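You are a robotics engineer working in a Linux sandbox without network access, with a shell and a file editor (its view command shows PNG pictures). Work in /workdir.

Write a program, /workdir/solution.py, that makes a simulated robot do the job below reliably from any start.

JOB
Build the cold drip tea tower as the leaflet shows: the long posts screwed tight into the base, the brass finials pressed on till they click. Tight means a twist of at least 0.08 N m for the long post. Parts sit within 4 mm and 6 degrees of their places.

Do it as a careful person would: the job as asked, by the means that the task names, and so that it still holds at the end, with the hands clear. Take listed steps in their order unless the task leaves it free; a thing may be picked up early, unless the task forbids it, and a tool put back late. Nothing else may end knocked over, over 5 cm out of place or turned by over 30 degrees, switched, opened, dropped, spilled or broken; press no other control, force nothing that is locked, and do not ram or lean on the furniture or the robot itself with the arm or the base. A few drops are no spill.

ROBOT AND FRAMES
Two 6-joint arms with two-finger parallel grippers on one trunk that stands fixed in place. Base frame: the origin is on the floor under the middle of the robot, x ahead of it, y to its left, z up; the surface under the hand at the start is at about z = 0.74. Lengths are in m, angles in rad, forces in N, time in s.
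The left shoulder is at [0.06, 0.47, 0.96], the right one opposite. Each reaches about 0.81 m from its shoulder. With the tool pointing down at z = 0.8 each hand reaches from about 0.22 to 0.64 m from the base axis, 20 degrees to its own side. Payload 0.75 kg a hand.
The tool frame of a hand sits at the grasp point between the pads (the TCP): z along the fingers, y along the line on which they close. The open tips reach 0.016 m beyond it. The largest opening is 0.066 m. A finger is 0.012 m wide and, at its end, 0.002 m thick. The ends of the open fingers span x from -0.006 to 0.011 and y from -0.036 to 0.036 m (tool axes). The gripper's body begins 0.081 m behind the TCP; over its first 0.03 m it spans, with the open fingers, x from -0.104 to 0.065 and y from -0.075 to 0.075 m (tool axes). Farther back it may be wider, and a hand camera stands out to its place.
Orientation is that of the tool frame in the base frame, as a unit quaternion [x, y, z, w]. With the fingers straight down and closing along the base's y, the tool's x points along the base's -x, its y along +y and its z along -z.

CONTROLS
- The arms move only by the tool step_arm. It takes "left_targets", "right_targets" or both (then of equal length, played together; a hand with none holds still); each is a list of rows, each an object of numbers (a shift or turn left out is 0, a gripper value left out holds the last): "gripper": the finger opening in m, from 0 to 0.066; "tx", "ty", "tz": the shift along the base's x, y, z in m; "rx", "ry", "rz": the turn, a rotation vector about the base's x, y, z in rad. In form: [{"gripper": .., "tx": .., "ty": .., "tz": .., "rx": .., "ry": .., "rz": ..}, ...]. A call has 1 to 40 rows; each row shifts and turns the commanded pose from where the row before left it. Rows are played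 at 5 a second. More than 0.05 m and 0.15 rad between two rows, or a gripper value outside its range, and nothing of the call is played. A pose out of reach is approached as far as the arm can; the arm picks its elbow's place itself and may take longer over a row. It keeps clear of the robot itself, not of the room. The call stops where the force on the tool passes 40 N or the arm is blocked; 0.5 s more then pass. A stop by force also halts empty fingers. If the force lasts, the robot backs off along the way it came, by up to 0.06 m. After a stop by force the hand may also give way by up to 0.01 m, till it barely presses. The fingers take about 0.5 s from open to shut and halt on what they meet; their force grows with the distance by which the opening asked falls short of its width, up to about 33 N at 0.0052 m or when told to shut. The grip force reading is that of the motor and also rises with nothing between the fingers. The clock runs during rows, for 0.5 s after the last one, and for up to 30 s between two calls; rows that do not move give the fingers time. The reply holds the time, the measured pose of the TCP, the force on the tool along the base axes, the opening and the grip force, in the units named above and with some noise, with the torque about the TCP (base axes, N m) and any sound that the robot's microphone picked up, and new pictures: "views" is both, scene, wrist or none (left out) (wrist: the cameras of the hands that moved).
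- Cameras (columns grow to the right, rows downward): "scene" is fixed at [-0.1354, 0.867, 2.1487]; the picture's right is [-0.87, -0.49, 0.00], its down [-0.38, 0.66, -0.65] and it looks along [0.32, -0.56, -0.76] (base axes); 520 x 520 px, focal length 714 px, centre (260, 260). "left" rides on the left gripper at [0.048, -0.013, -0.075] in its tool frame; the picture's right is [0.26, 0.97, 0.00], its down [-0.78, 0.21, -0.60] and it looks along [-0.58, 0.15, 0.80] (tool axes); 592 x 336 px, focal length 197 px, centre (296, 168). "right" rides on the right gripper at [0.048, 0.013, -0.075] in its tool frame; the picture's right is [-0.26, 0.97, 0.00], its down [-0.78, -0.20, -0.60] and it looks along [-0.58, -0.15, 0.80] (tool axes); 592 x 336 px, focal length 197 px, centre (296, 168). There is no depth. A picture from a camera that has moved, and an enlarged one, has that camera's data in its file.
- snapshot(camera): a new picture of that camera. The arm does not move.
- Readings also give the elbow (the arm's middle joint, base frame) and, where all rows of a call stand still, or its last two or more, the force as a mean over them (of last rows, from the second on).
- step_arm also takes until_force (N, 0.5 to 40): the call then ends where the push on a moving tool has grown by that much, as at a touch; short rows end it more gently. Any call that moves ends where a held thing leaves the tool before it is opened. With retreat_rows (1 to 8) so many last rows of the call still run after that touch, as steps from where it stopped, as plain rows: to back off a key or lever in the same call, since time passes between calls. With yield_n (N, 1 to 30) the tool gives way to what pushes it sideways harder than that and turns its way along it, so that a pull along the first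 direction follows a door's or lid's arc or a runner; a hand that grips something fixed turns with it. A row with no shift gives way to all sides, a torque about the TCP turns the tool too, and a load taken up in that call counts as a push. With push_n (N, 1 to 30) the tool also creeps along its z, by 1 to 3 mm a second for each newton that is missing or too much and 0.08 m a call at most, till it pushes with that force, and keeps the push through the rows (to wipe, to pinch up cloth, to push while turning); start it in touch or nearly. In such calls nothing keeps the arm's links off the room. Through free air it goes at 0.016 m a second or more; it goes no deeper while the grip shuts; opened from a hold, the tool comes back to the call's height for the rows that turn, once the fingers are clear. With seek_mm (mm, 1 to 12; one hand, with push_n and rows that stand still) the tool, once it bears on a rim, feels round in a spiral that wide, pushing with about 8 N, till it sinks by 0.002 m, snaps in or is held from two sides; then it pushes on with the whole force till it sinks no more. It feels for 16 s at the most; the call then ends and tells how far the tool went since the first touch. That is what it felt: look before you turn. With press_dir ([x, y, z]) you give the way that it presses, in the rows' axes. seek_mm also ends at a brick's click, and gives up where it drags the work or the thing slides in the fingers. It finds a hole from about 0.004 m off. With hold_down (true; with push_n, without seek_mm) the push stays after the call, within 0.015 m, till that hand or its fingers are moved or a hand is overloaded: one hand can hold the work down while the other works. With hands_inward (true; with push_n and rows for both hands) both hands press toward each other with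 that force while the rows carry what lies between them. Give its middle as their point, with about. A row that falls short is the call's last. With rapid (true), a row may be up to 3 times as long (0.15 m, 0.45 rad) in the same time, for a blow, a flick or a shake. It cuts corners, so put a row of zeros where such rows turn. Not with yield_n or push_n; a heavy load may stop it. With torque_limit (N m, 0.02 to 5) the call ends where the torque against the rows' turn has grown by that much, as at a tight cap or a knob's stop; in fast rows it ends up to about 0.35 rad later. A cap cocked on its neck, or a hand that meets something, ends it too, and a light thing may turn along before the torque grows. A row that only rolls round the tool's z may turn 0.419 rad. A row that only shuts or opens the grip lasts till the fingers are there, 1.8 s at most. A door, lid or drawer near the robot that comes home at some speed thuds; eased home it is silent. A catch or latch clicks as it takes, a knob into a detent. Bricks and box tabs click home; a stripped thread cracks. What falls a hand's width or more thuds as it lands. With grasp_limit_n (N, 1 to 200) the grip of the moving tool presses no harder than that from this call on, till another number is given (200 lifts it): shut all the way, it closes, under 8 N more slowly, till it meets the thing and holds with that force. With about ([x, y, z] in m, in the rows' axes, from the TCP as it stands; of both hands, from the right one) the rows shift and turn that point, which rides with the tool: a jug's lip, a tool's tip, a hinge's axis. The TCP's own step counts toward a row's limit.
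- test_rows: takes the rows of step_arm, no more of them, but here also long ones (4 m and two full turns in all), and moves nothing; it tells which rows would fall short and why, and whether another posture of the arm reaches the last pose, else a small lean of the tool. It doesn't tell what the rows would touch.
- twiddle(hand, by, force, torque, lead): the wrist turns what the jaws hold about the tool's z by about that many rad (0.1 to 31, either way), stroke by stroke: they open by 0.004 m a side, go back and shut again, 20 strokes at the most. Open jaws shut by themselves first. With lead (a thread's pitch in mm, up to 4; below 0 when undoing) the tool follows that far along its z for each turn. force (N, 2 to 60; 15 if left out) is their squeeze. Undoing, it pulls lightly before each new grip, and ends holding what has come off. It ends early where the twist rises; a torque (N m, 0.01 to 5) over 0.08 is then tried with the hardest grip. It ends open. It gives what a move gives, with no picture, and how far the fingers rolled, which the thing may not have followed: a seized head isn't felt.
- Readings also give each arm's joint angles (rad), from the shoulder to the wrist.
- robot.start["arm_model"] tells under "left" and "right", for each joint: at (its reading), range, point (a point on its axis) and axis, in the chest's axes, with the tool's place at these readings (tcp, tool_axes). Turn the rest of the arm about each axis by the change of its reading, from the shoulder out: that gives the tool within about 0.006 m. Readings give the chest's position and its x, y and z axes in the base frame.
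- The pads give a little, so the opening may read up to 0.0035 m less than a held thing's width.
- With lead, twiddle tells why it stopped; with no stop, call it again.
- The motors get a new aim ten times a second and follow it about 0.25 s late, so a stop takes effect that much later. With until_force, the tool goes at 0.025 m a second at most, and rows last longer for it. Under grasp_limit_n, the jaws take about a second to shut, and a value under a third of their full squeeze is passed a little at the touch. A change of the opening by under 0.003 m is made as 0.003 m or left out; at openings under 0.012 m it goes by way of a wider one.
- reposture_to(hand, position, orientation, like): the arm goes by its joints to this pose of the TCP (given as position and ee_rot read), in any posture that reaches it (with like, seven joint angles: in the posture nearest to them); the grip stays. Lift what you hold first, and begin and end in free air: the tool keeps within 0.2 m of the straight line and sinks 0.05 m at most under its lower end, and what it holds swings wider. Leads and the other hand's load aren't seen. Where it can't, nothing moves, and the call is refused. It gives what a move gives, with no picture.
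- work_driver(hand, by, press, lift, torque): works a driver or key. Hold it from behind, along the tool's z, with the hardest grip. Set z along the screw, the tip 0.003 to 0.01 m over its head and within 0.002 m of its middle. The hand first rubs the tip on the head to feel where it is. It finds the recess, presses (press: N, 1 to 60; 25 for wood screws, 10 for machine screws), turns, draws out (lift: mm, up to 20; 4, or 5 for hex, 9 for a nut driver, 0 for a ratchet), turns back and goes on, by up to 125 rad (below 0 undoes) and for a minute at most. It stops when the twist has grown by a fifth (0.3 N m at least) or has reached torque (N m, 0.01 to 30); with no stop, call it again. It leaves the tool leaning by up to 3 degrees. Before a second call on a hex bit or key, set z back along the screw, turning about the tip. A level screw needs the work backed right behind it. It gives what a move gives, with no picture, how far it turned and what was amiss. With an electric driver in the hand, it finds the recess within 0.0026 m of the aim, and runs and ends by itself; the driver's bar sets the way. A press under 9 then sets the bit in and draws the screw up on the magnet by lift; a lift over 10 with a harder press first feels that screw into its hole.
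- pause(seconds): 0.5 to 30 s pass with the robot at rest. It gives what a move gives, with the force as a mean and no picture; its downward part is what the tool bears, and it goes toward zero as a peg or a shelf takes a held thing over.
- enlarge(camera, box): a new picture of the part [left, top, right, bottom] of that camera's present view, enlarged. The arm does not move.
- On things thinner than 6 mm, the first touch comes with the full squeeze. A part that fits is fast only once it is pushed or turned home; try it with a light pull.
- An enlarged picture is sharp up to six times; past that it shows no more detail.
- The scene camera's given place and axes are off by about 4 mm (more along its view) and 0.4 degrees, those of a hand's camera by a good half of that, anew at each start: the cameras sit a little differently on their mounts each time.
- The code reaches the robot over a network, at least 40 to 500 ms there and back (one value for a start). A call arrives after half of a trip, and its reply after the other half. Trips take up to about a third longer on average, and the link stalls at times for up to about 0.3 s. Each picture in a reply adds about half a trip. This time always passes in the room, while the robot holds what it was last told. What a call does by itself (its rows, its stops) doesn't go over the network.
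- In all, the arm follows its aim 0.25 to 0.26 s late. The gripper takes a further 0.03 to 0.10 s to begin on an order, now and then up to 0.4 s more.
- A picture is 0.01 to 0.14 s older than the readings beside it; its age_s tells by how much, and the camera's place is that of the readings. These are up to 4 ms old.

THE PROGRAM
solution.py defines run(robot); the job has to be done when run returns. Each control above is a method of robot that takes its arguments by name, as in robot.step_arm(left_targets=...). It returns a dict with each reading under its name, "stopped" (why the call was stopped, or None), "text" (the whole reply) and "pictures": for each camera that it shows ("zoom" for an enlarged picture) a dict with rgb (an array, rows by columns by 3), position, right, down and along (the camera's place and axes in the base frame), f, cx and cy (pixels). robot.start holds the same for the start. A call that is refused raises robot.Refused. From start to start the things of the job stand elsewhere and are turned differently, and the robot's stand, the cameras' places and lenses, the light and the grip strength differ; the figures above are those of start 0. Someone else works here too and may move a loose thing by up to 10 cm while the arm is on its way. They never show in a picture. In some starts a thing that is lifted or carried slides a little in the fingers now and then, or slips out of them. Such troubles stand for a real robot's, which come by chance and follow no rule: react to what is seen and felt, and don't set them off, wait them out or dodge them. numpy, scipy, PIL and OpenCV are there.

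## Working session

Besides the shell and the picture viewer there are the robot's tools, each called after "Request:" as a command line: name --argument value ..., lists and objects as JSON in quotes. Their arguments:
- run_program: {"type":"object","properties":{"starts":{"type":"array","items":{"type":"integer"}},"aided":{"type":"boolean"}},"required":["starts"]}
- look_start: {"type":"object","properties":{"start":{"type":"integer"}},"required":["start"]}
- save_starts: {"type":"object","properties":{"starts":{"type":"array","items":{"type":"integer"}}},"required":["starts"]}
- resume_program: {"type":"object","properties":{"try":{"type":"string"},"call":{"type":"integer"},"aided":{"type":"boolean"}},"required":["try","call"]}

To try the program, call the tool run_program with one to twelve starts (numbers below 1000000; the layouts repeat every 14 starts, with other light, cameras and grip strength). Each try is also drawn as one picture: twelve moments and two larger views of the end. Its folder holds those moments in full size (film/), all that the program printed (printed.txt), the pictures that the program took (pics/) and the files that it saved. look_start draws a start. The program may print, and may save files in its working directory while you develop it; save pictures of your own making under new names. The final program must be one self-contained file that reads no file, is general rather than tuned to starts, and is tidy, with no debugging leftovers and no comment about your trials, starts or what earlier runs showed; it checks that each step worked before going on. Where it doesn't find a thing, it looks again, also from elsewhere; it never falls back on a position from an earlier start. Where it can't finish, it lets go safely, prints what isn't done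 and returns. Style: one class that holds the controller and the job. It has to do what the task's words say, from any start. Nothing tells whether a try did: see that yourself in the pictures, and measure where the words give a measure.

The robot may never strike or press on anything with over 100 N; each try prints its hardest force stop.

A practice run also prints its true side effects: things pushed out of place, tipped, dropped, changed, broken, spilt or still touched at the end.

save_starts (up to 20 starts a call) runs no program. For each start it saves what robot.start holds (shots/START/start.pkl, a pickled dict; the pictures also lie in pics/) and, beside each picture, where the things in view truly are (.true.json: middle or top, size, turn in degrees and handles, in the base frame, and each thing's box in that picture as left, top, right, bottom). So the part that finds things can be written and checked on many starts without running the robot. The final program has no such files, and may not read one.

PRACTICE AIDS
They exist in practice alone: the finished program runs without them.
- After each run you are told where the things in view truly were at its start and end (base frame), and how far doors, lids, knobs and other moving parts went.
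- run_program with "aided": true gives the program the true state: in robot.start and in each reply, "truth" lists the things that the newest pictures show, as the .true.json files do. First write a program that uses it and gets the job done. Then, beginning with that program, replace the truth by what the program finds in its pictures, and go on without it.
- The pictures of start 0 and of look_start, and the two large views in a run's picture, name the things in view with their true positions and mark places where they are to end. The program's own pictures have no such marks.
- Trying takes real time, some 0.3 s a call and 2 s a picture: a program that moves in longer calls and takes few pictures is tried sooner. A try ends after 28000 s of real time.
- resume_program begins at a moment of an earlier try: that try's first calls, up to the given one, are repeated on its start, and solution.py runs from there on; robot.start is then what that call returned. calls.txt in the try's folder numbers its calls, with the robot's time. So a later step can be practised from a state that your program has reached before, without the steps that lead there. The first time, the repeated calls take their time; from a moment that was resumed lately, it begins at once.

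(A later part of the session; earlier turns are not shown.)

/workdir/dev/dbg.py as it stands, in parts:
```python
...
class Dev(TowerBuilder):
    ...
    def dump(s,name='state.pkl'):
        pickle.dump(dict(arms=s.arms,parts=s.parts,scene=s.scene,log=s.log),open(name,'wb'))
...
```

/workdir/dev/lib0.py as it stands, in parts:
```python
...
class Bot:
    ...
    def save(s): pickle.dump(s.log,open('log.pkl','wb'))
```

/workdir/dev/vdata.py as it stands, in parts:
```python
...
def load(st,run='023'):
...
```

Request:
run_program --starts '[104,105,106,107,108,109,110,111,112,113]' --aided false

```text
start 104: the program ran to its end; ended at 1996 s after 1092 calls; force stops 0; side effects: none; picture: runs/037_start104/film.png
truly, at the start (base frame, m): ring shelf middle [0.52, 0.315, 0.767], turned -90.0 degrees; ring shelf middle [0.34, 0.215, 0.767], turned -90.0 degrees; short post middle [0.47, -0.14, 0.802], turned -90.0 degrees; short post middle [0.47, -0.21, 0.802], turned -90.0 degrees; short post middle [0.47, -0.28, 0.802], turned -90.0 degrees; tea flask middle [0.298, -0.155, 0.795], turned -57.0 degrees; leaf glass middle [0.479, -0.359, 0.786], turned 92.0 degrees; water globe middle [0.285, -0.414, 0.803], turned 63.0 degrees; globe lid middle [0.513, 0.175, 0.765], turned 132.0 degrees; long post middle [0.565, -0.14, 0.836], turned 90.0 degrees; brass finial middle [0.585, 0.163, 0.763], turned 54.0 degrees; long post middle [0.565, -0.21, 0.836], turned 90.0 degrees; brass finial middle [0.58, 0.115, 0.763], turned 90.0 degrees; long post middle [0.565, -0.28, 0.836], turned 90.0 degrees; brass finial middle [0.58, 0.055, 0.763], turned 90.0 degrees; tower base middle [0.435, 0.01, 0.761], turned -90.0 degrees
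truly, at the end (base frame, m): ring shelf middle [0.434, 0.011, 0.898], turned -90.0 degrees; ring shelf middle [0.434, 0.01, 0.993], turned 30.0 degrees; short post middle [0.401, -0.047, 0.956], turned -69.0 degrees; short post middle [0.401, 0.067, 0.956], turned -91.0 degrees; short post middle [0.5, 0.011, 0.956], turned -110.0 degrees; tea flask middle [0.435, 0.011, 0.813], turned 2.0 degrees; leaf glass middle [0.434, 0.012, 0.909], turned 93.0 degrees; water globe middle [0.434, 0.011, 1.025], turned -178.0 degrees; globe lid middle [0.433, 0.012, 1.096], turned 75.0 degrees; long post middle [0.4, -0.047, 0.838], turned 104.0 degrees; brass finial middle [0.401, -0.047, 1.011], turned 43.0 degrees; long post middle [0.4, 0.067, 0.838], turned 99.0 degrees; brass finial middle [0.401, 0.067, 1.011], turned 71.0 degrees; long post middle [0.499, 0.01, 0.838], turned 89.0 degrees; brass finial middle [0.5, 0.011, 1.011], turned 100.0 degrees
Setback: the lid is not where it was.
The tower is built.

start 105: the program ran to its end; ended at 2502 s after 1206 calls; force stops 0; side effects: none; picture: runs/037_start105/film.png
truly, at the start (base frame, m): ring shelf middle [0.57, 0.365, 0.767], turned -90.0 degrees; ring shelf middle [0.39, 0.265, 0.767], turned -90.0 degrees; short post middle [0.52, -0.09, 0.802], turned -90.0 degrees; short post middle [0.52, -0.16, 0.802], turned -90.0 degrees; short post middle [0.52, -0.23, 0.802], turned -90.0 degrees; tea flask middle [0.38, -0.09, 0.795], turned -90.0 degrees; leaf glass middle [0.311, 0.079, 0.786], turned 178.0 degrees; water globe middle [0.452, -0.357, 0.803], turned -178.0 degrees; globe lid middle [0.625, 0.02, 0.765], turned -90.0 degrees; long post middle [0.615, -0.09, 0.836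], turned 90.0 degrees; brass finial middle [0.554, 0.22, 0.763], turned -157.0 degrees; long post middle [0.615, -0.16, 0.836], turned 90.0 degrees; brass finial middle [0.63, 0.165, 0.763], turned 90.0 degrees; long post middle [0.615, -0.23, 0.836], turned 90.0 degrees; brass finial middle [0.606, 0.253, 0.763], turned -97.0 degrees; wiper cage middle [0.52, -0.75, 0.775], turned -90.0 degrees
truly, at the end (base frame, m): ring shelf middle [0.482, 0.064, 0.898], turned -86.0 degrees; ring shelf middle [0.481, 0.064, 0.993], turned -85.0 degrees; short post middle [0.548, 0.069, 0.956], turned -56.0 degrees; short post middle [0.444, 0.118, 0.956], turned -45.0 degrees; short post middle [0.453, 0.004, 0.956], turned -48.0 degrees; tea flask middle [0.483, 0.064, 0.813], turned -77.0 degrees; leaf glass middle [0.483, 0.064, 0.909], turned 143.0 degrees; water globe middle [0.481, 0.064, 1.025], turned -64.0 degrees; globe lid middle [0.481, 0.064, 1.096], turned -74.0 degrees; long post middle [0.547, 0.069, 0.838], turned 126.0 degrees; brass finial middle [0.548, 0.069, 1.011], turned -151.0 degrees; long post middle [0.453, 0.005, 0.838], turned 119.0 degrees; brass finial middle [0.453, 0.004, 1.011], turned 71.0 degrees; long post middle [0.444, 0.119, 0.838], turned 90.0 degrees; brass finial middle [0.444, 0.118, 1.011], turned -122.0 degrees
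The tower is built.

start 106: the program ran to its end; ended at 1981 s after 1186 calls; force stops 0; side effects: none; picture: runs/037_start106/film.png
truly, at the start (base frame, m): ring shelf middle [0.57, 0.365, 0.767], turned -90.0 degrees; ring shelf middle [0.39, 0.265, 0.767], turned -90.0 degrees; short post middle [0.52, -0.09, 0.802], turned -90.0 degrees; short post middle [0.52, -0.16, 0.802], turned -90.0 degrees; short post middle [0.52, -0.23, 0.802], turned -90.0 degrees; tea flask middle [0.336, 0.004, 0.795], turned -177.0 degrees; leaf glass middle [0.529, -0.316, 0.786], turned -101.0 degrees; water globe middle [0.432, -0.198, 0.813], turned -91.0 degrees; globe lid middle [0.625, 0.02, 0.765], turned -90.0 degrees; long post middle [0.615, -0.09, 0.836], turned 90.0 degrees; brass finial middle [0.511, 0.219, 0.763], turned -163.0 degrees; long post middle [0.615, -0.16, 0.836], turned 90.0 degrees; brass finial middle [0.601, 0.203, 0.763], turned -120.0 degrees; long post middle [0.615, -0.23, 0.836], turned 90.0 degrees; brass finial middle [0.569, 0.256, 0.763], turned 7.0 degrees; tower base middle [0.485, 0.06, 0.761], turned -90.0 degrees
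truly, at the end (base frame, m): ring shelf middle [0.487, 0.06, 0.898], turned -87.0 degrees; ring shelf middle [0.487, 0.06, 0.993], turned -86.0 degrees; short post middle [0.457, 0.001, 0.956], turned -76.0 degrees; short post middle [0.451, 0.115, 0.956], turned -124.0 degrees; short post middle [0.553, 0.063, 0.956], turned -105.0 degrees; tea flask middle [0.488, 0.061, 0.813], turned 176.0 degrees; leaf glass middle [0.487, 0.061, 0.909], turned -125.0 degrees; water globe middle [0.485, 0.06, 1.025], turned -26.0 degrees; globe lid middle [0.486, 0.061, 1.096], turned -117.0 degrees; long post middle [0.552, 0.064, 0.838], turned 142.0 degrees; brass finial middle [0.457, 0.001, 1.011], turned -146.0 degrees; long post middle [0.456, 0.001, 0.838], turned 113.0 degrees; brass finial middle [0.451, 0.115, 1.011], turned -131.0 degrees; long post middle [0.451, 0.116, 0.838], turned 93.0 degrees; brass finial middle [0.553, 0.063, 1.011], turned 11.0 degrees
Setback: the glass is not where it was.
The tower is built.

start 107: the program ran to its end; ended at 2236 s after 1062 calls; force stops 0; side effects: none; picture: runs/037_start107/film.png
truly, at the start (base frame, m): ring shelf middle [0.57, 0.365, 0.767], turned -90.0 degrees; ring shelf middle [0.39, 0.265, 0.767], turned -90.0 degrees; short post middle [0.52, -0.09, 0.802], turned -90.0 degrees; short post middle [0.52, -0.16, 0.802], turned -90.0 degrees; short post middle [0.52, -0.23, 0.802], turned -90.0 degrees; tea flask middle [0.32, -0.16, 0.795], turned 176.0 degrees; leaf glass middle [0.595, -0.328, 0.786], turned -42.0 degrees; water globe middle [0.45, -0.341, 0.813], turned -163.0 degrees; globe lid middle [0.321, 0.043, 0.765], turned -4.0 degrees; long post middle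 [0.615, -0.09, 0.836], turned 90.0 degrees; brass finial middle [0.701, 0.208, 0.751], turned -125.0 degrees; long post middle [0.615, -0.16, 0.836], turned 90.0 degrees; brass finial middle [0.454, 0.423, 0.763], turned 55.0 degrees; long post middle [0.615, -0.23, 0.836], turned 90.0 degrees; brass finial middle [0.63, 0.105, 0.763], turned 90.0 degrees; tower base middle [0.485, 0.06, 0.761], turned -90.0 degrees
truly, at the end (base frame, m): ring shelf middle [0.479, 0.065, 0.898], turned -87.0 degrees; ring shelf middle [0.479, 0.065, 0.993], turned -87.0 degrees; short post middle [0.545, 0.068, 0.956], turned -59.0 degrees; short post middle [0.443, 0.12, 0.956], turned -35.0 degrees; short post middle [0.449, 0.005, 0.956], turned -48.0 degrees; tea flask middle [0.48, 0.065, 0.813], turned -151.0 degrees; leaf glass middle [0.48, 0.065, 0.909], turned -41.0 degrees; water globe middle [0.479, 0.066, 1.025], turned -70.0 degrees; globe lid middle [0.478, 0.066, 1.096], turned 9.0 degrees; long post middle [0.45, 0.006, 0.838], turned 82.0 degrees; brass finial middle [0.449, 0.005, 1.011], turned -80.0 degrees; long post middle [0.443, 0.12, 0.838], turned 82.0 degrees; brass finial middle [0.443, 0.12, 1.011], turned -28.0 degrees; long post middle [0.545, 0.068, 0.838], turned 83.0 degrees; brass finial middle [0.545, 0.068, 1.011], turned 95.0 degrees
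The tower is built.

start 108: the program ran to its end; ended at 1954 s after 898 calls; force stops 0; side effects: none; picture: runs/037_start108/film.png
truly, at the start (base frame, m): ring shelf middle [0.52, 0.215, 0.767], turned -90.0 degrees; ring shelf middle [0.34, 0.115, 0.767], turned -90.0 degrees; short post middle [0.47, -0.24, 0.802], turned -90.0 degrees; short post middle [0.47, -0.31, 0.802], turned -90.0 degrees; short post middle [0.47, -0.38, 0.802], turned -90.0 degrees; tea flask middle [0.33, -0.24, 0.795], turned -90.0 degrees; leaf glass middle [0.534, -0.491, 0.786], turned 83.0 degrees; water globe middle [0.347, -0.352, 0.813], turned 107.0 degrees; globe lid middle [0.277, -0.158, 0.765], turned -95.0 degrees; long post middle [0.565, -0.24, 0.836], turned 90.0 degrees; brass finial middle [0.384, 0.264, 0.763], turned 22.0 degrees; long post middle [0.565, -0.31, 0.836], turned 90.0 degrees; brass finial middle [0.463, 0.086, 0.763], turned -17.0 degrees; long post middle [0.565, -0.38, 0.836], turned 90.0 degrees; brass finial middle [0.505, 0.089, 0.763], turned 6.0 degrees; tower base middle [0.435, -0.09, 0.761], turned -90.0 degrees
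truly, at the end (base frame, m): ring shelf middle [0.433, -0.092, 0.993], turned -92.0 degrees; ring shelf middle [0.434, -0.092, 0.898], turned -92.0 degrees; short post middle [0.398, -0.148, 0.956], turned -73.0 degrees; short post middle [0.498, -0.095, 0.956], turned -103.0 degrees; tea flask middle [0.433, -0.093, 0.813], turned -13.0 degrees; leaf glass middle [0.433, -0.091, 0.909], turned 120.0 degrees; water globe middle [0.434, -0.094, 1.025], turned -165.0 degrees; globe lid middle [0.433, -0.094, 1.096], turned -159.0 degrees; long post middle [0.499, -0.095, 0.838], turned 109.0 degrees; brass finial middle [0.398, -0.148, 1.011], turned 79.0 degrees; long post middle [0.402, -0.034, 0.838], turned 116.0 degrees; brass finial middle [0.498, -0.095, 1.011], turned -1.0 degrees; brass finial middle [0.403, -0.034, 1.011], turned -37.0 degrees
The tower is built.

start 109: the program ran to its end; ended at 2820 s after 1487 calls; force stops 0; side effects: none; picture: runs/037_start109/film.png
truly, at the start (base frame, m): ring shelf middle [0.52, 0.315, 0.767], turned -90.0 degrees; ring shelf middle [0.34, 0.215, 0.767], turned -90.0 degrees; short post middle [0.47, -0.14, 0.802], turned -90.0 degrees; short post middle [0.47, -0.21, 0.802], turned -90.0 degrees; short post middle [0.47, -0.28, 0.802], turned -90.0 degrees; tea flask middle [0.282, -0.123, 0.795], turned 114.0 degrees; leaf glass middle [0.27, 0.006, 0.786], turned -51.0 degrees; water globe middle [0.295, -0.384, 0.813], turned -46.0 degrees; globe lid middle [0.575, -0.03, 0.765], turned -90.0 degrees; brass finial middle [0.493, 0.153, 0.763], turned -19.0 degrees; long post middle [0.565, -0.21, 0.836], turned 90.0 degrees; brass finial middle [0.671, 0.176, 0.753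], turned -21.0 degrees; long post middle [0.565, -0.28, 0.836], turned 90.0 degrees; brass finial middle [0.58, 0.055, 0.763], turned 90.0 degrees; tower base middle [0.435, 0.01, 0.761], turned -90.0 degrees; drip tower board middle [0.435, 0.01, 0.765], turned -90.0 degrees
truly, at the end (base frame, m): ring shelf middle [0.438, 0.016, 0.898], turned -92.0 degrees; ring shelf middle [0.438, 0.016, 0.993], turned 27.0 degrees; short post middle [0.504, 0.013, 0.956], turned -55.0 degrees; short post middle [0.407, 0.074, 0.956], turned -19.0 degrees; tea flask middle [0.438, 0.016, 0.813], turned 132.0 degrees; leaf glass middle [0.438, 0.015, 0.909], turned -34.0 degrees; water globe middle [0.437, 0.017, 1.025], turned 62.0 degrees; globe lid middle [0.436, 0.017, 1.096], turned -50.0 degrees; long post middle [0.402, -0.04, 0.838], turned 118.0 degrees; long post middle [0.407, 0.074, 0.838], turned 95.0 degrees; brass finial middle [0.403, -0.04, 1.011], turned -49.0 degrees; long post middle [0.504, 0.013, 0.838], turned 86.0 degrees
Setback: the finial can't be aimed at its place.
Setback: the finial can't be aimed at its place.
Setback: the finial can't be aimed at its place.
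Setback: the left arm was stopped in row 3 (left hand): the held thing left the tool; the commanded pose is now the measured one.
The tower is built.

start 110: the program ran to its end; ended at 2072 s after 1088 calls; force stops 0; side effects: none; picture: runs/037_start110/film.png
truly, at the start (base frame, m): ring shelf middle [0.57, 0.365, 0.767], turned -90.0 degrees; ring shelf middle [0.39, 0.265, 0.767], turned -90.0 degrees; short post middle [0.52, -0.09, 0.802], turned -90.0 degrees; short post middle [0.52, -0.16, 0.802], turned -90.0 degrees; short post middle [0.52, -0.23, 0.802], turned -90.0 degrees; tea flask middle [0.48, -0.365, 0.793], turned -138.0 degrees; leaf glass middle [0.395, -0.222, 0.786], turned 52.0 degrees; water globe middle [0.605, -0.317, 0.813], turned -85.0 degrees; globe lid middle [0.309, 0.021, 0.765], turned 110.0 degrees; long post middle [0.615, -0.09, 0.836], turned 90.0 degrees; brass finial middle [0.665, 0.208, 0.763], turned 23.0 degrees; long post middle [0.615, -0.16, 0.836], turned 90.0 degrees; brass finial middle [0.566, 0.19, 0.763], turned 99.0 degrees; long post middle [0.615, -0.23, 0.836], turned 90.0 degrees; brass finial middle [0.504, 0.248, 0.763], turned -64.0 degrees; tower base middle [0.485, 0.06, 0.761], turned -90.0 degrees
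truly, at the end (base frame, m): ring shelf middle [0.48, 0.06, 0.898], turned -89.0 degrees; ring shelf middle [0.48, 0.06, 0.993], turned -88.0 degrees; short post middle [0.546, 0.062, 0.956], turned -68.0 degrees; short post middle [0.446, 0.116, 0.956], turned -27.0 degrees; short post middle [0.448, 0.002, 0.956], turned -53.0 degrees; tea flask middle [0.48, 0.06, 0.813], turned -44.0 degrees; leaf glass middle [0.481, 0.059, 0.909], turned 123.0 degrees; water globe middle [0.48, 0.06, 1.025], turned -73.0 degrees; globe lid middle [0.479, 0.061, 1.096], turned 132.0 degrees; long post middle [0.445, 0.117, 0.838], turned 112.0 degrees; brass finial middle [0.448, 0.002, 1.011], turned -6.0 degrees; long post middle [0.546, 0.062, 0.838], turned 143.0 degrees; brass finial middle [0.446, 0.116, 1.011], turned 81.0 degrees; brass finial middle [0.546, 0.062, 1.011], turned -42.0 degrees
The tower is built.

start 111: the program ran to its end; ended at 2404 s after 1092 calls; force stops 0; side effects: none; picture: runs/037_start111/film.png
truly, at the start (base frame, m): ring shelf middle [0.52, 0.315, 0.767], turned -90.0 degrees; ring shelf middle [0.34, 0.215, 0.767], turned -90.0 degrees; short post middle [0.47, -0.14, 0.802], turned -90.0 degrees; short post middle [0.47, -0.21, 0.802], turned -90.0 degrees; short post middle [0.47, -0.28, 0.802], turned -90.0 degrees; tea flask middle [0.29, -0.184, 0.795], turned 18.0 degrees; leaf glass middle [0.641, -0.351, 0.781], turned -121.0 degrees; water globe middle [0.448, -0.391, 0.813], turned -139.0 degrees; globe lid middle [0.497, 0.181, 0.765], turned -90.0 degrees; long post middle [0.565, -0.14, 0.836], turned 90.0 degrees; brass finial middle [0.618, 0.183, 0.763], turned -7.0 degrees; long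 post middle [0.565, -0.21, 0.836], turned 90.0 degrees; brass finial middle [0.58, 0.115, 0.763], turned 90.0 degrees; long post middle [0.565, -0.28, 0.836], turned 90.0 degrees; brass finial middle [0.324, -0.023, 0.763], turned -136.0 degrees; tower base middle [0.435, 0.01, 0.761], turned -90.0 degrees
truly, at the end (base frame, m): ring shelf middle [0.432, 0.005, 0.898], turned -90.0 degrees; ring shelf middle [0.432, 0.005, 0.993], turned 30.0 degrees; short post middle [0.399, -0.053, 0.956], turned -80.0 degrees; short post middle [0.4, 0.062, 0.956], turned -32.0 degrees; short post middle [0.499, 0.005, 0.956], turned -40.0 degrees; tea flask middle [0.433, 0.006, 0.813], turned 78.0 degrees; leaf glass middle [0.433, 0.004, 0.909], turned -62.0 degrees; water globe middle [0.434, 0.004, 1.025], turned -39.0 degrees; globe lid middle [0.434, 0.005, 1.096], turned -99.0 degrees; long post middle [0.498, 0.005, 0.838], turned 125.0 degrees; brass finial middle [0.499, 0.005, 1.011], turned -22.0 degrees; long post middle [0.399, 0.062, 0.838], turned 80.0 degrees; brass finial middle [0.4, 0.062, 1.011], turned 69.0 degrees; long post middle [0.399, -0.052, 0.838], turned 121.0 degrees; brass finial middle [0.399, -0.053, 1.011], turned -125.0 degrees
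Setback: the left arm was stopped in row 8 (left hand): the held thing left the tool; the commanded pose is now the measured one.
The tower is built.

start 112: the program ran to its end; ended at 1983 s after 962 calls; force stops 0; side effects: none; picture: runs/037_start112/film.png
truly, at the start (base frame, m): ring shelf middle [0.52, 0.215, 0.767], turned -90.0 degrees; ring shelf middle [0.34, 0.115, 0.767], turned -90.0 degrees; short post middle [0.47, -0.24, 0.802], turned -90.0 degrees; short post middle [0.47, -0.31, 0.802], turned -90.0 degrees; short post middle [0.47, -0.38, 0.802], turned -90.0 degrees; tea flask middle [0.469, -0.464, 0.795], turned -35.0 degrees; leaf glass middle [0.328, -0.265, 0.786], turned -173.0 degrees; water globe middle [0.35, -0.44, 0.817], turned -90.0 degrees; globe lid middle [0.595, 0.084, 0.765], turned 177.0 degrees; long post middle [0.565, -0.24, 0.836], turned 90.0 degrees; brass finial middle [0.473, 0.082, 0.763], turned -36.0 degrees; long post middle [0.565, -0.31, 0.836], turned 90.0 degrees; brass finial middle [0.406, 0.268, 0.763], turned -88.0 degrees; long post middle [0.565, -0.38, 0.836], turned 90.0 degrees; brass finial middle [0.287, -0.035, 0.763], turned 144.0 degrees; tower base middle [0.435, -0.09, 0.761], turned -90.0 degrees
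truly, at the end (base frame, m): ring shelf middle [0.43, -0.093, 0.993], turned -93.0 degrees; ring shelf middle [0.431, -0.092, 0.898], turned -93.0 degrees; short post middle [0.401, -0.035, 0.956], turned -95.0 degrees; tea flask middle [0.431, -0.092, 0.813], turned 12.0 degrees; leaf glass middle [0.432, -0.093, 0.909], turned 147.0 degrees; water globe middle [0.43, -0.094, 1.025], turned -120.0 degrees; globe lid middle [0.43, -0.093, 1.096], turned 144.0 degrees; long post middle [0.401, -0.034, 0.838], turned 117.0 degrees; brass finial middle [0.401, -0.035, 1.011], turned -18.0 degrees; long post middle [0.497, -0.097, 0.838], turned 101.0 degrees; brass finial middle [0.496, -0.097, 1.011], turned -30.0 degrees; long post middle [0.395, -0.149, 0.838], turned 104.0 degrees; brass finial middle [0.395, -0.148, 1.011], turned 123.0 degrees
Setback: the right arm was stopped in row 6 (right hand): the held thing left the tool; the commanded pose is now the measured one.
The tower is built.

start 113: the program ran to its end; ended at 1793 s after 1048 calls; force stops 0; side effects: none; picture: runs/037_start113/film.png
truly, at the start (base frame, m): ring shelf middle [0.52, 0.315, 0.767], turned -90.0 degrees; ring shelf middle [0.34, 0.215, 0.767], turned -90.0 degrees; short post middle [0.47, -0.14, 0.802], turned -90.0 degrees; short post middle [0.47, -0.21, 0.802], turned -90.0 degrees; short post middle [0.47, -0.28, 0.802], turned -90.0 degrees; tea flask middle [0.32, -0.198, 0.795], turned 7.0 degrees; leaf glass middle [0.485, -0.367, 0.786], turned -18.0 degrees; water globe middle [0.35, -0.34, 0.817], turned -90.0 degrees; globe lid middle [0.298, 0.071, 0.765], turned 71.0 degrees; long post middle [0.565, -0.14, 0.836], turned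 90.0 degrees; brass finial middle [0.456, 0.199, 0.763], turned 82.0 degrees; long post middle [0.565, -0.21, 0.836], turned 90.0 degrees; brass finial middle [0.406, 0.335, 0.763], turned 83.0 degrees; long post middle [0.565, -0.28, 0.836], turned 90.0 degrees; brass finial middle [0.514, 0.15, 0.763], turned -148.0 degrees; tower base middle [0.435, 0.01, 0.761], turned -90.0 degrees
truly, at the end (base frame, m): ring shelf middle [0.433, 0.014, 0.898], turned -90.0 degrees; ring shelf middle [0.433, 0.014, 0.993], turned 29.0 degrees; short post middle [0.4, -0.044, 0.956], turned -81.0 degrees; short post middle [0.401, 0.072, 0.956], turned -90.0 degrees; short post middle [0.5, 0.013, 0.956], turned -121.0 degrees; tea flask middle [0.434, 0.013, 0.813], turned 77.0 degrees; leaf glass middle [0.432, 0.014, 0.909], turned -19.0 degrees; water globe middle [0.432, 0.014, 1.025], turned -131.0 degrees; globe lid middle [0.432, 0.014, 1.096], turned 101.0 degrees; brass finial middle [0.5, 0.013, 1.011], turned 100.0 degrees; long post middle [0.401, 0.071, 0.838], turned 85.0 degrees; brass finial middle [0.401, 0.072, 1.011], turned 111.0 degrees; brass finial middle [0.4, -0.044, 1.011], turned -139.0 degrees
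The tower is built.
```

View /workdir/runs/037_start109/film.png

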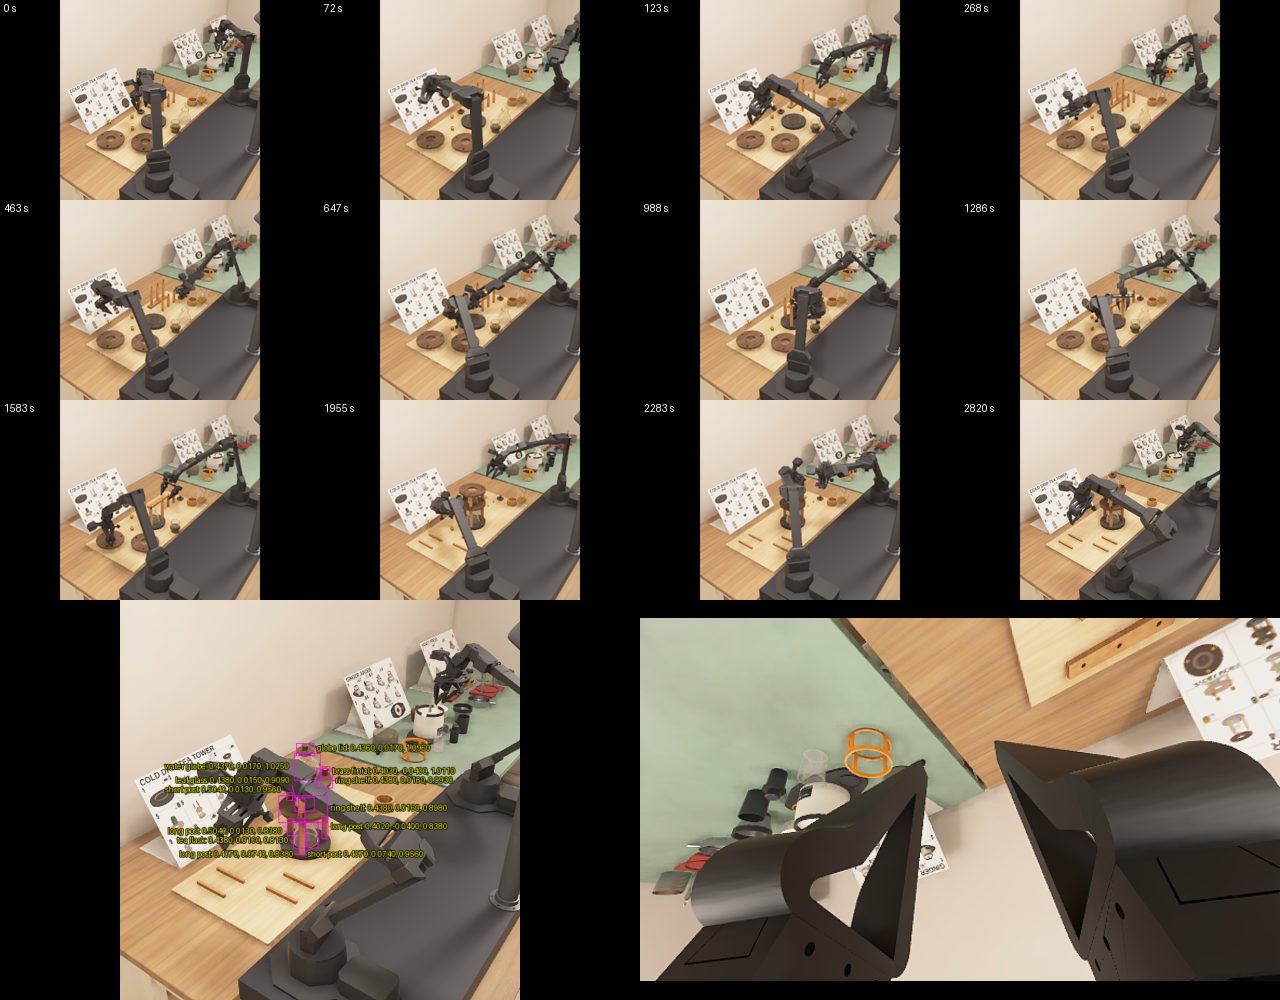

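```bash
cd /workdir/runs/037_start109; ls film; ls pics | wc -l; head -3 calls.txt | cut -c1-300; grep -n -i "snap\b\|heard\|stopped" calls.txt | cut -c1-200 | head -20; tail -5 calls.txt | cut -c1-200
```

```text
00_0s.png
01_72s.png
02_123s.png
03_268s.png
04_463s.png
05_647s.png
06_988s.png
07_1286s.png
08_1583s.png
09_1955s.png
10_2283s.png
11_2820s.png
1096
1 0.9 s reposture_to
2 1.8 s reposture_to
3 9.7 s step_arm
1483 2803.9 s enlarge
1484 2809.3 s step_arm
1485 2810.3 s reposture_to
1486 2818.7 s step_arm
1487 2819.6 s reposture_to
```

```bash
cd /workdir/runs/037_start109; python3 - <<'E'
import glob,os
fs=sorted([f for f in glob.glob('pics/*.png') if not os.path.basename(f).startswith('000')],key=lambda f:int(os.path.basename(f).split('_')[0]))
C=[l.split() for l in open('calls.txt')]
pc=[c for c in C if c[3] in('enlarge','snapshot')]
print(len(fs),len(pc))
m={int(c[0]):f for c,f in zip(pc,fs)}
import pickle; pickle.dump(m,open('/tmp/m109.pkl','wb'))
print(' '.join('%s:%s:%s'%(c[0],c[1].split('.')[0],c[3][:2]) for c in C if float(c[1])>1950))
E
```

```text
545 545
966:1955:st 967:1956:re 968:1957:st 969:1957:en 970:1959:st 971:1960:st 972:1961:st 973:1961:en 974:1963:st 975:1964:st 976:1966:st 977:1967:st 978:1968:st 979:1970:st 980:1972:st 981:1977:st 982:1978:re 983:1981:st 984:1982:re 985:1982:en 986:1983:en 987:1984:st 988:1985:en 989:1985:en 990:1987:st 991:1987:en 992:1987:en 993:1989:st 994:1989:en 995:1989:en 996:1991:st 997:1992:st 998:1994:st 999:1995:st 1000:1996:st 1001:1998:st 1002:2000:st 1003:2000:en 1004:2001:en 1005:2001:en 1006:2007:st 1007:2008:re 1008:2009:st 1009:2010:en 1010:2011:st 1011:2012:st 1012:2013:en 1013:2014:st 1014:2016:st 1015:2017:st 1016:2020:st 1017:2024:st 1018:2025:re 1019:2030:st 1020:2030:re 1021:2031:en 1022:2031:en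 1023:2033:st 1024:2033:en 1025:2034:en 1026:2035:st 1027:2036:en 1028:2036:en 1029:2038:st 1030:2038:en 1031:2038:en 1032:2040:st 1033:2040:en 1034:2040:en 1035:2042:st 1036:2044:st 1037:2045:st 1038:2046:st 1039:2048:st 1040:2049:st 1041:2051:st 1042:2051:en 1043:2052:en 1044:2052:en 1045:2058:st 1046:2059:re 1047:2060:st 1048:2060:en 1049:2062:st 1050:2062:en 1051:2064:st 1052:2065:st 1053:2067:st 1054:2068:st 1055:2069:st 1056:2071:st 1057:2077:st 1058:2077:re 1059:2083:st 1060:2084:re 1061:2090:st 1062:2091:re 1063:2091:en 1064:2091:en 1065:2092:en 1066:2093:en 1067:2093:en 1068:2094:en 1069:2095:re 1070:2097:st 1071:2098:re 1072:2102:st 1073:2110:st 1074:2111:re 1075:2111:en 1076:2111:en 1077:2112:en 1078:2112:en 1079:2113:en 1080:2113:en 1081:2117:st 1082:2117:en 1083:2117:en 1084:2120:st 1085:2120:en 1086:2120:en 1087:2122:st 1088:2122:en 1089:2123:en 1090:2125:st 1091:2125:en 1092:2125:en 1093:2127:st 1094:2127:en 1095:2127:en 1096:2129:st 1097:2130:st 1098:2132:st 1099:2132:en 1100:2133:en 1101:2134:st 1102:2135:en 1103:2135:en 1104:2137:st 1105:2137:en 1106:2137:en 1107:2139:st 1108:2139:en 1109:2139:en 1110:2141:st 1111:2141:en 1112:2142:en 1113:2144:st 1114:2144:en 1115:2144:en 1116:2146:st 1117:2146:en 1118:2147:en 1119:2148:st 1120:2149:en 1121:2149:en 1122:2151:st 1123:2152:st 1124:2154:st 1125:2154:en 1126:2154:en 1127:2156:st 1128:2156:en 1129:2156:en 1130:2158:st 1131:2158:en 1132:2159:en 1133:2160:st 1134:2161:en 1135:2161:en 1136:2163:st 1137:2163:en 1138:2163:en 1139:2165:st 1140:2165:en 1141:2166:en 1142:2167:st 1143:2168:en 1144:2168:en 1145:2170:st 1146:2170:en 1147:2170:en 1148:2172:st 1149:2172:en 1150:2173:en 1151:2174:st 1152:2175:en 1153:2175:en 1154:2177:st 1155:2177:en 1156:2177:en 1157:2179:st 1158:2180:en 1159:2180:en 1160:2182:st 1161:2182:en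 1162:2182:en 1163:2184:st 1164:2184:en 1165:2185:en 1166:2186:st 1167:2187:re 1168:2189:st 1169:2190:re 1170:2192:st 1171:2201:st 1172:2201:re 1173:2202:en 1174:2202:en 1175:2204:st 1176:2204:en 1177:2205:en 1178:2206:en 1179:2206:en 1180:2207:en 1181:2207:en 1182:2210:st 1183:2210:en 1184:2210:en 1185:2211:re 1186:2213:st 1187:2214:re 1188:2216:st 1189:2224:st 1190:2225:re 1191:2225:en 1192:2226:en 1193:2228:st 1194:2228:en 1195:2228:en 1196:2230:st 1197:2230:en 1198:2231:en 1199:2232:st 1200:2233:en 1201:2233:en 1202:2235:st 1203:2236:st 1204:2238:st 1205:2238:en 1206:2238:en 1207:2240:st 1208:2240:en 1209:2240:en 1210:2242:st 1211:2243:en 1212:2243:en 1213:2245:st 1214:2245:en 1215:2245:en 1216:2247:st 1217:2247:en 1218:2247:en 1219:2249:st 1220:2249:en 1221:2249:en 1222:2251:st 1223:2251:en 1224:2252:en 1225:2254:st 1226:2254:en 1227:2254:en 1228:2256:st 1229:2256:en 1230:2257:en 1231:2258:st 1232:2258:en 1233:2259:en 1234:2260:st 1235:2261:en 1236:2261:en 1237:2263:st 1238:2263:en 1239:2263:en 1240:2265:st 1241:2265:en 1242:2266:en 1243:2267:st 1244:2269:st 1245:2270:st 1246:2270:en 1247:2271:en 1248:2273:st 1249:2273:en 1250:2274:en 1251:2275:st 1252:2276:en 1253:2276:en 1254:2278:st 1255:2278:en 1256:2278:en 1257:2280:st 1258:2280:en 1259:2281:en 1260:2282:st 1261:2283:en 1262:2283:en 1263:2285:st 1264:2287:st 1265:2288:re 1266:2289:st 1267:2291:st 1268:2292:re 1269:2297:st 1270:2298:re 1271:2299:st 1272:2305:st 1273:2306:re 1274:2306:en 1275:2306:en 1276:2307:en 1277:2315:st 1278:2316:re 1279:2317:st 1280:2326:st 1281:2327:st 1282:2328:re 1283:2329:st 1284:2329:en 1285:2329:en 1286:2329:en 1287:2330:en 1288:2338:st 1289:2339:re 1290:2340:sn 1291:2349:st 1292:2351:st 1293:2352:re 1294:2352:sn 1295:2354:sn 1296:2362:st 1297:2363:re 1298:2363:sn 1299:2388:en 1300:2393:st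 1301:2394:re 1302:2395:en 1303:2404:st 1304:2406:st 1305:2407:re 1306:2407:en 1307:2414:st 1308:2415:re 1309:2416:en 1310:2418:en 1311:2425:st 1312:2426:re 1313:2427:en 1314:2431:st 1315:2432:re 1316:2432:en 1317:2441:st 1318:2442:re 1319:2442:en 1320:2445:en 1321:2448:st 1322:2449:re 1323:2449:en 1324:2452:st 1325:2453:re 1326:2453:en 1327:2460:st 1328:2461:re 1329:2461:en 1330:2468:st 1331:2469:re 1332:2469:sn 1333:2478:st 1334:2479:st 1335:2480:re 1336:2481:sn 1337:2492:st 1338:2495:st 1339:2496:re 1340:2496:sn 1341:2499:st 1342:2500:re 1343:2500:sn 1344:2509:st 1345:2510:re 1346:2510:sn 1347:2513:st 1348:2514:re 1349:2514:sn 1350:2524:st 1351:2525:re 1352:2525:sn 1353:2555:en 1354:2559:st 1355:2560:re 1356:2560:en 1357:2564:st 1358:2565:re 1359:2565:en 1360:2566:en 1361:2590:st 1362:2591:re 1363:2593:st 1364:2593:en 1365:2594:st 1366:2595:en 1367:2597:st 1368:2598:st 1369:2599:st 1370:2601:st 1371:2603:st 1372:2609:st 1373:2610:re 1374:2611:en 1375:2613:st 1376:2615:st 1377:2616:st 1378:2618:st 1379:2618:en 1380:2630:st 1381:2631:re 1382:2655:st 1383:2655:re 1384:2656:st 1385:2657:en 1386:2658:st 1387:2658:en 1388:2660:st 1389:2662:st 1390:2663:st 1391:2665:st 1392:2678:st 1393:2679:re 1394:2684:st 1395:2685:re 1396:2685:en 1397:2686:en 1398:2688:st 1399:2688:en 1400:2688:en 1401:2690:st 1402:2690:en 1403:2691:en 1404:2693:st 1405:2693:en 1406:2693:en 1407:2695:st 1408:2696:st 1409:2698:st 1410:2699:st 1411:2700:st 1412:2702:st 1413:2704:st 1414:2704:en 1415:2705:en 1416:2705:en 1417:2711:st 1418:2712:re 1419:2713:st 1420:2713:en 1421:2715:st 1422:2716:st 1423:2716:en 1424:2718:st 1425:2720:st 1426:2721:st 1427:2722:st 1428:2725:st 1429:2733:st 1430:2734:re 1431:2740:st 1432:2741:re 1433:2741:en 1434:2741:en 1435:2744:st 1436:2744:en 1437:2744:en 1438:2746:st 1439:2747:en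 1440:2747:en 1441:2749:st 1442:2750:st 1443:2752:st 1444:2754:st 1445:2754:en 1446:2754:en 1447:2756:en 1448:2762:st 1449:2763:re 1450:2765:st 1451:2765:en 1452:2767:st 1453:2767:en 1454:2769:st 1455:2770:st 1456:2772:st 1457:2775:st 1458:2782:st 1459:2783:re 1460:2785:st 1461:2786:re 1462:2786:en 1463:2786:en 1464:2788:st 1465:2789:en 1466:2789:en 1467:2791:st 1468:2791:en 1469:2791:en 1470:2793:st 1471:2793:en 1472:2793:en 1473:2795:st 1474:2795:en 1475:2796:en 1476:2797:st 1477:2798:en 1478:2798:en 1479:2799:st 1480:2801:st 1481:2803:st 1482:2803:en 1483:2803:en 1484:2809:st 1485:2810:re 1486:2818:st 1487:2819:re
```

```bash
cd /workdir/runs/037_start109; cat > /tmp/sh.py <<'E'
import pickle,sys
from PIL import Image,ImageDraw
m=pickle.load(open('/tmp/m109.pkl','rb')); calls=list(map(int,sys.argv[3:])); cols=int(sys.argv[1]); sc=float(sys.argv[2]); w,h=int(592*sc),int(336*sc)
im=Image.new('RGB',(w*cols,h*((len(calls)+cols-1)//cols)))
for i,c in enumerate(calls):
    p=Image.open('/workdir/runs/037_start109/'+m[c]).convert('RGB'); p.thumbnail((w,h)); ImageDraw.Draw(p).text((3,3),'%d %s'%(c,m[c][5:]),fill=(0,0,255)); im.paste(p,(i%cols*w,i//cols*h))
im.save('/tmp/m.png')
E
python3 /tmp/sh.py 3 .8 1050 1063 1064 1075 1076 1094 1095 1099 1100 1164 1165 1183 1184 1261 1262 1414 1415 1483
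```

```text
(no output)
```

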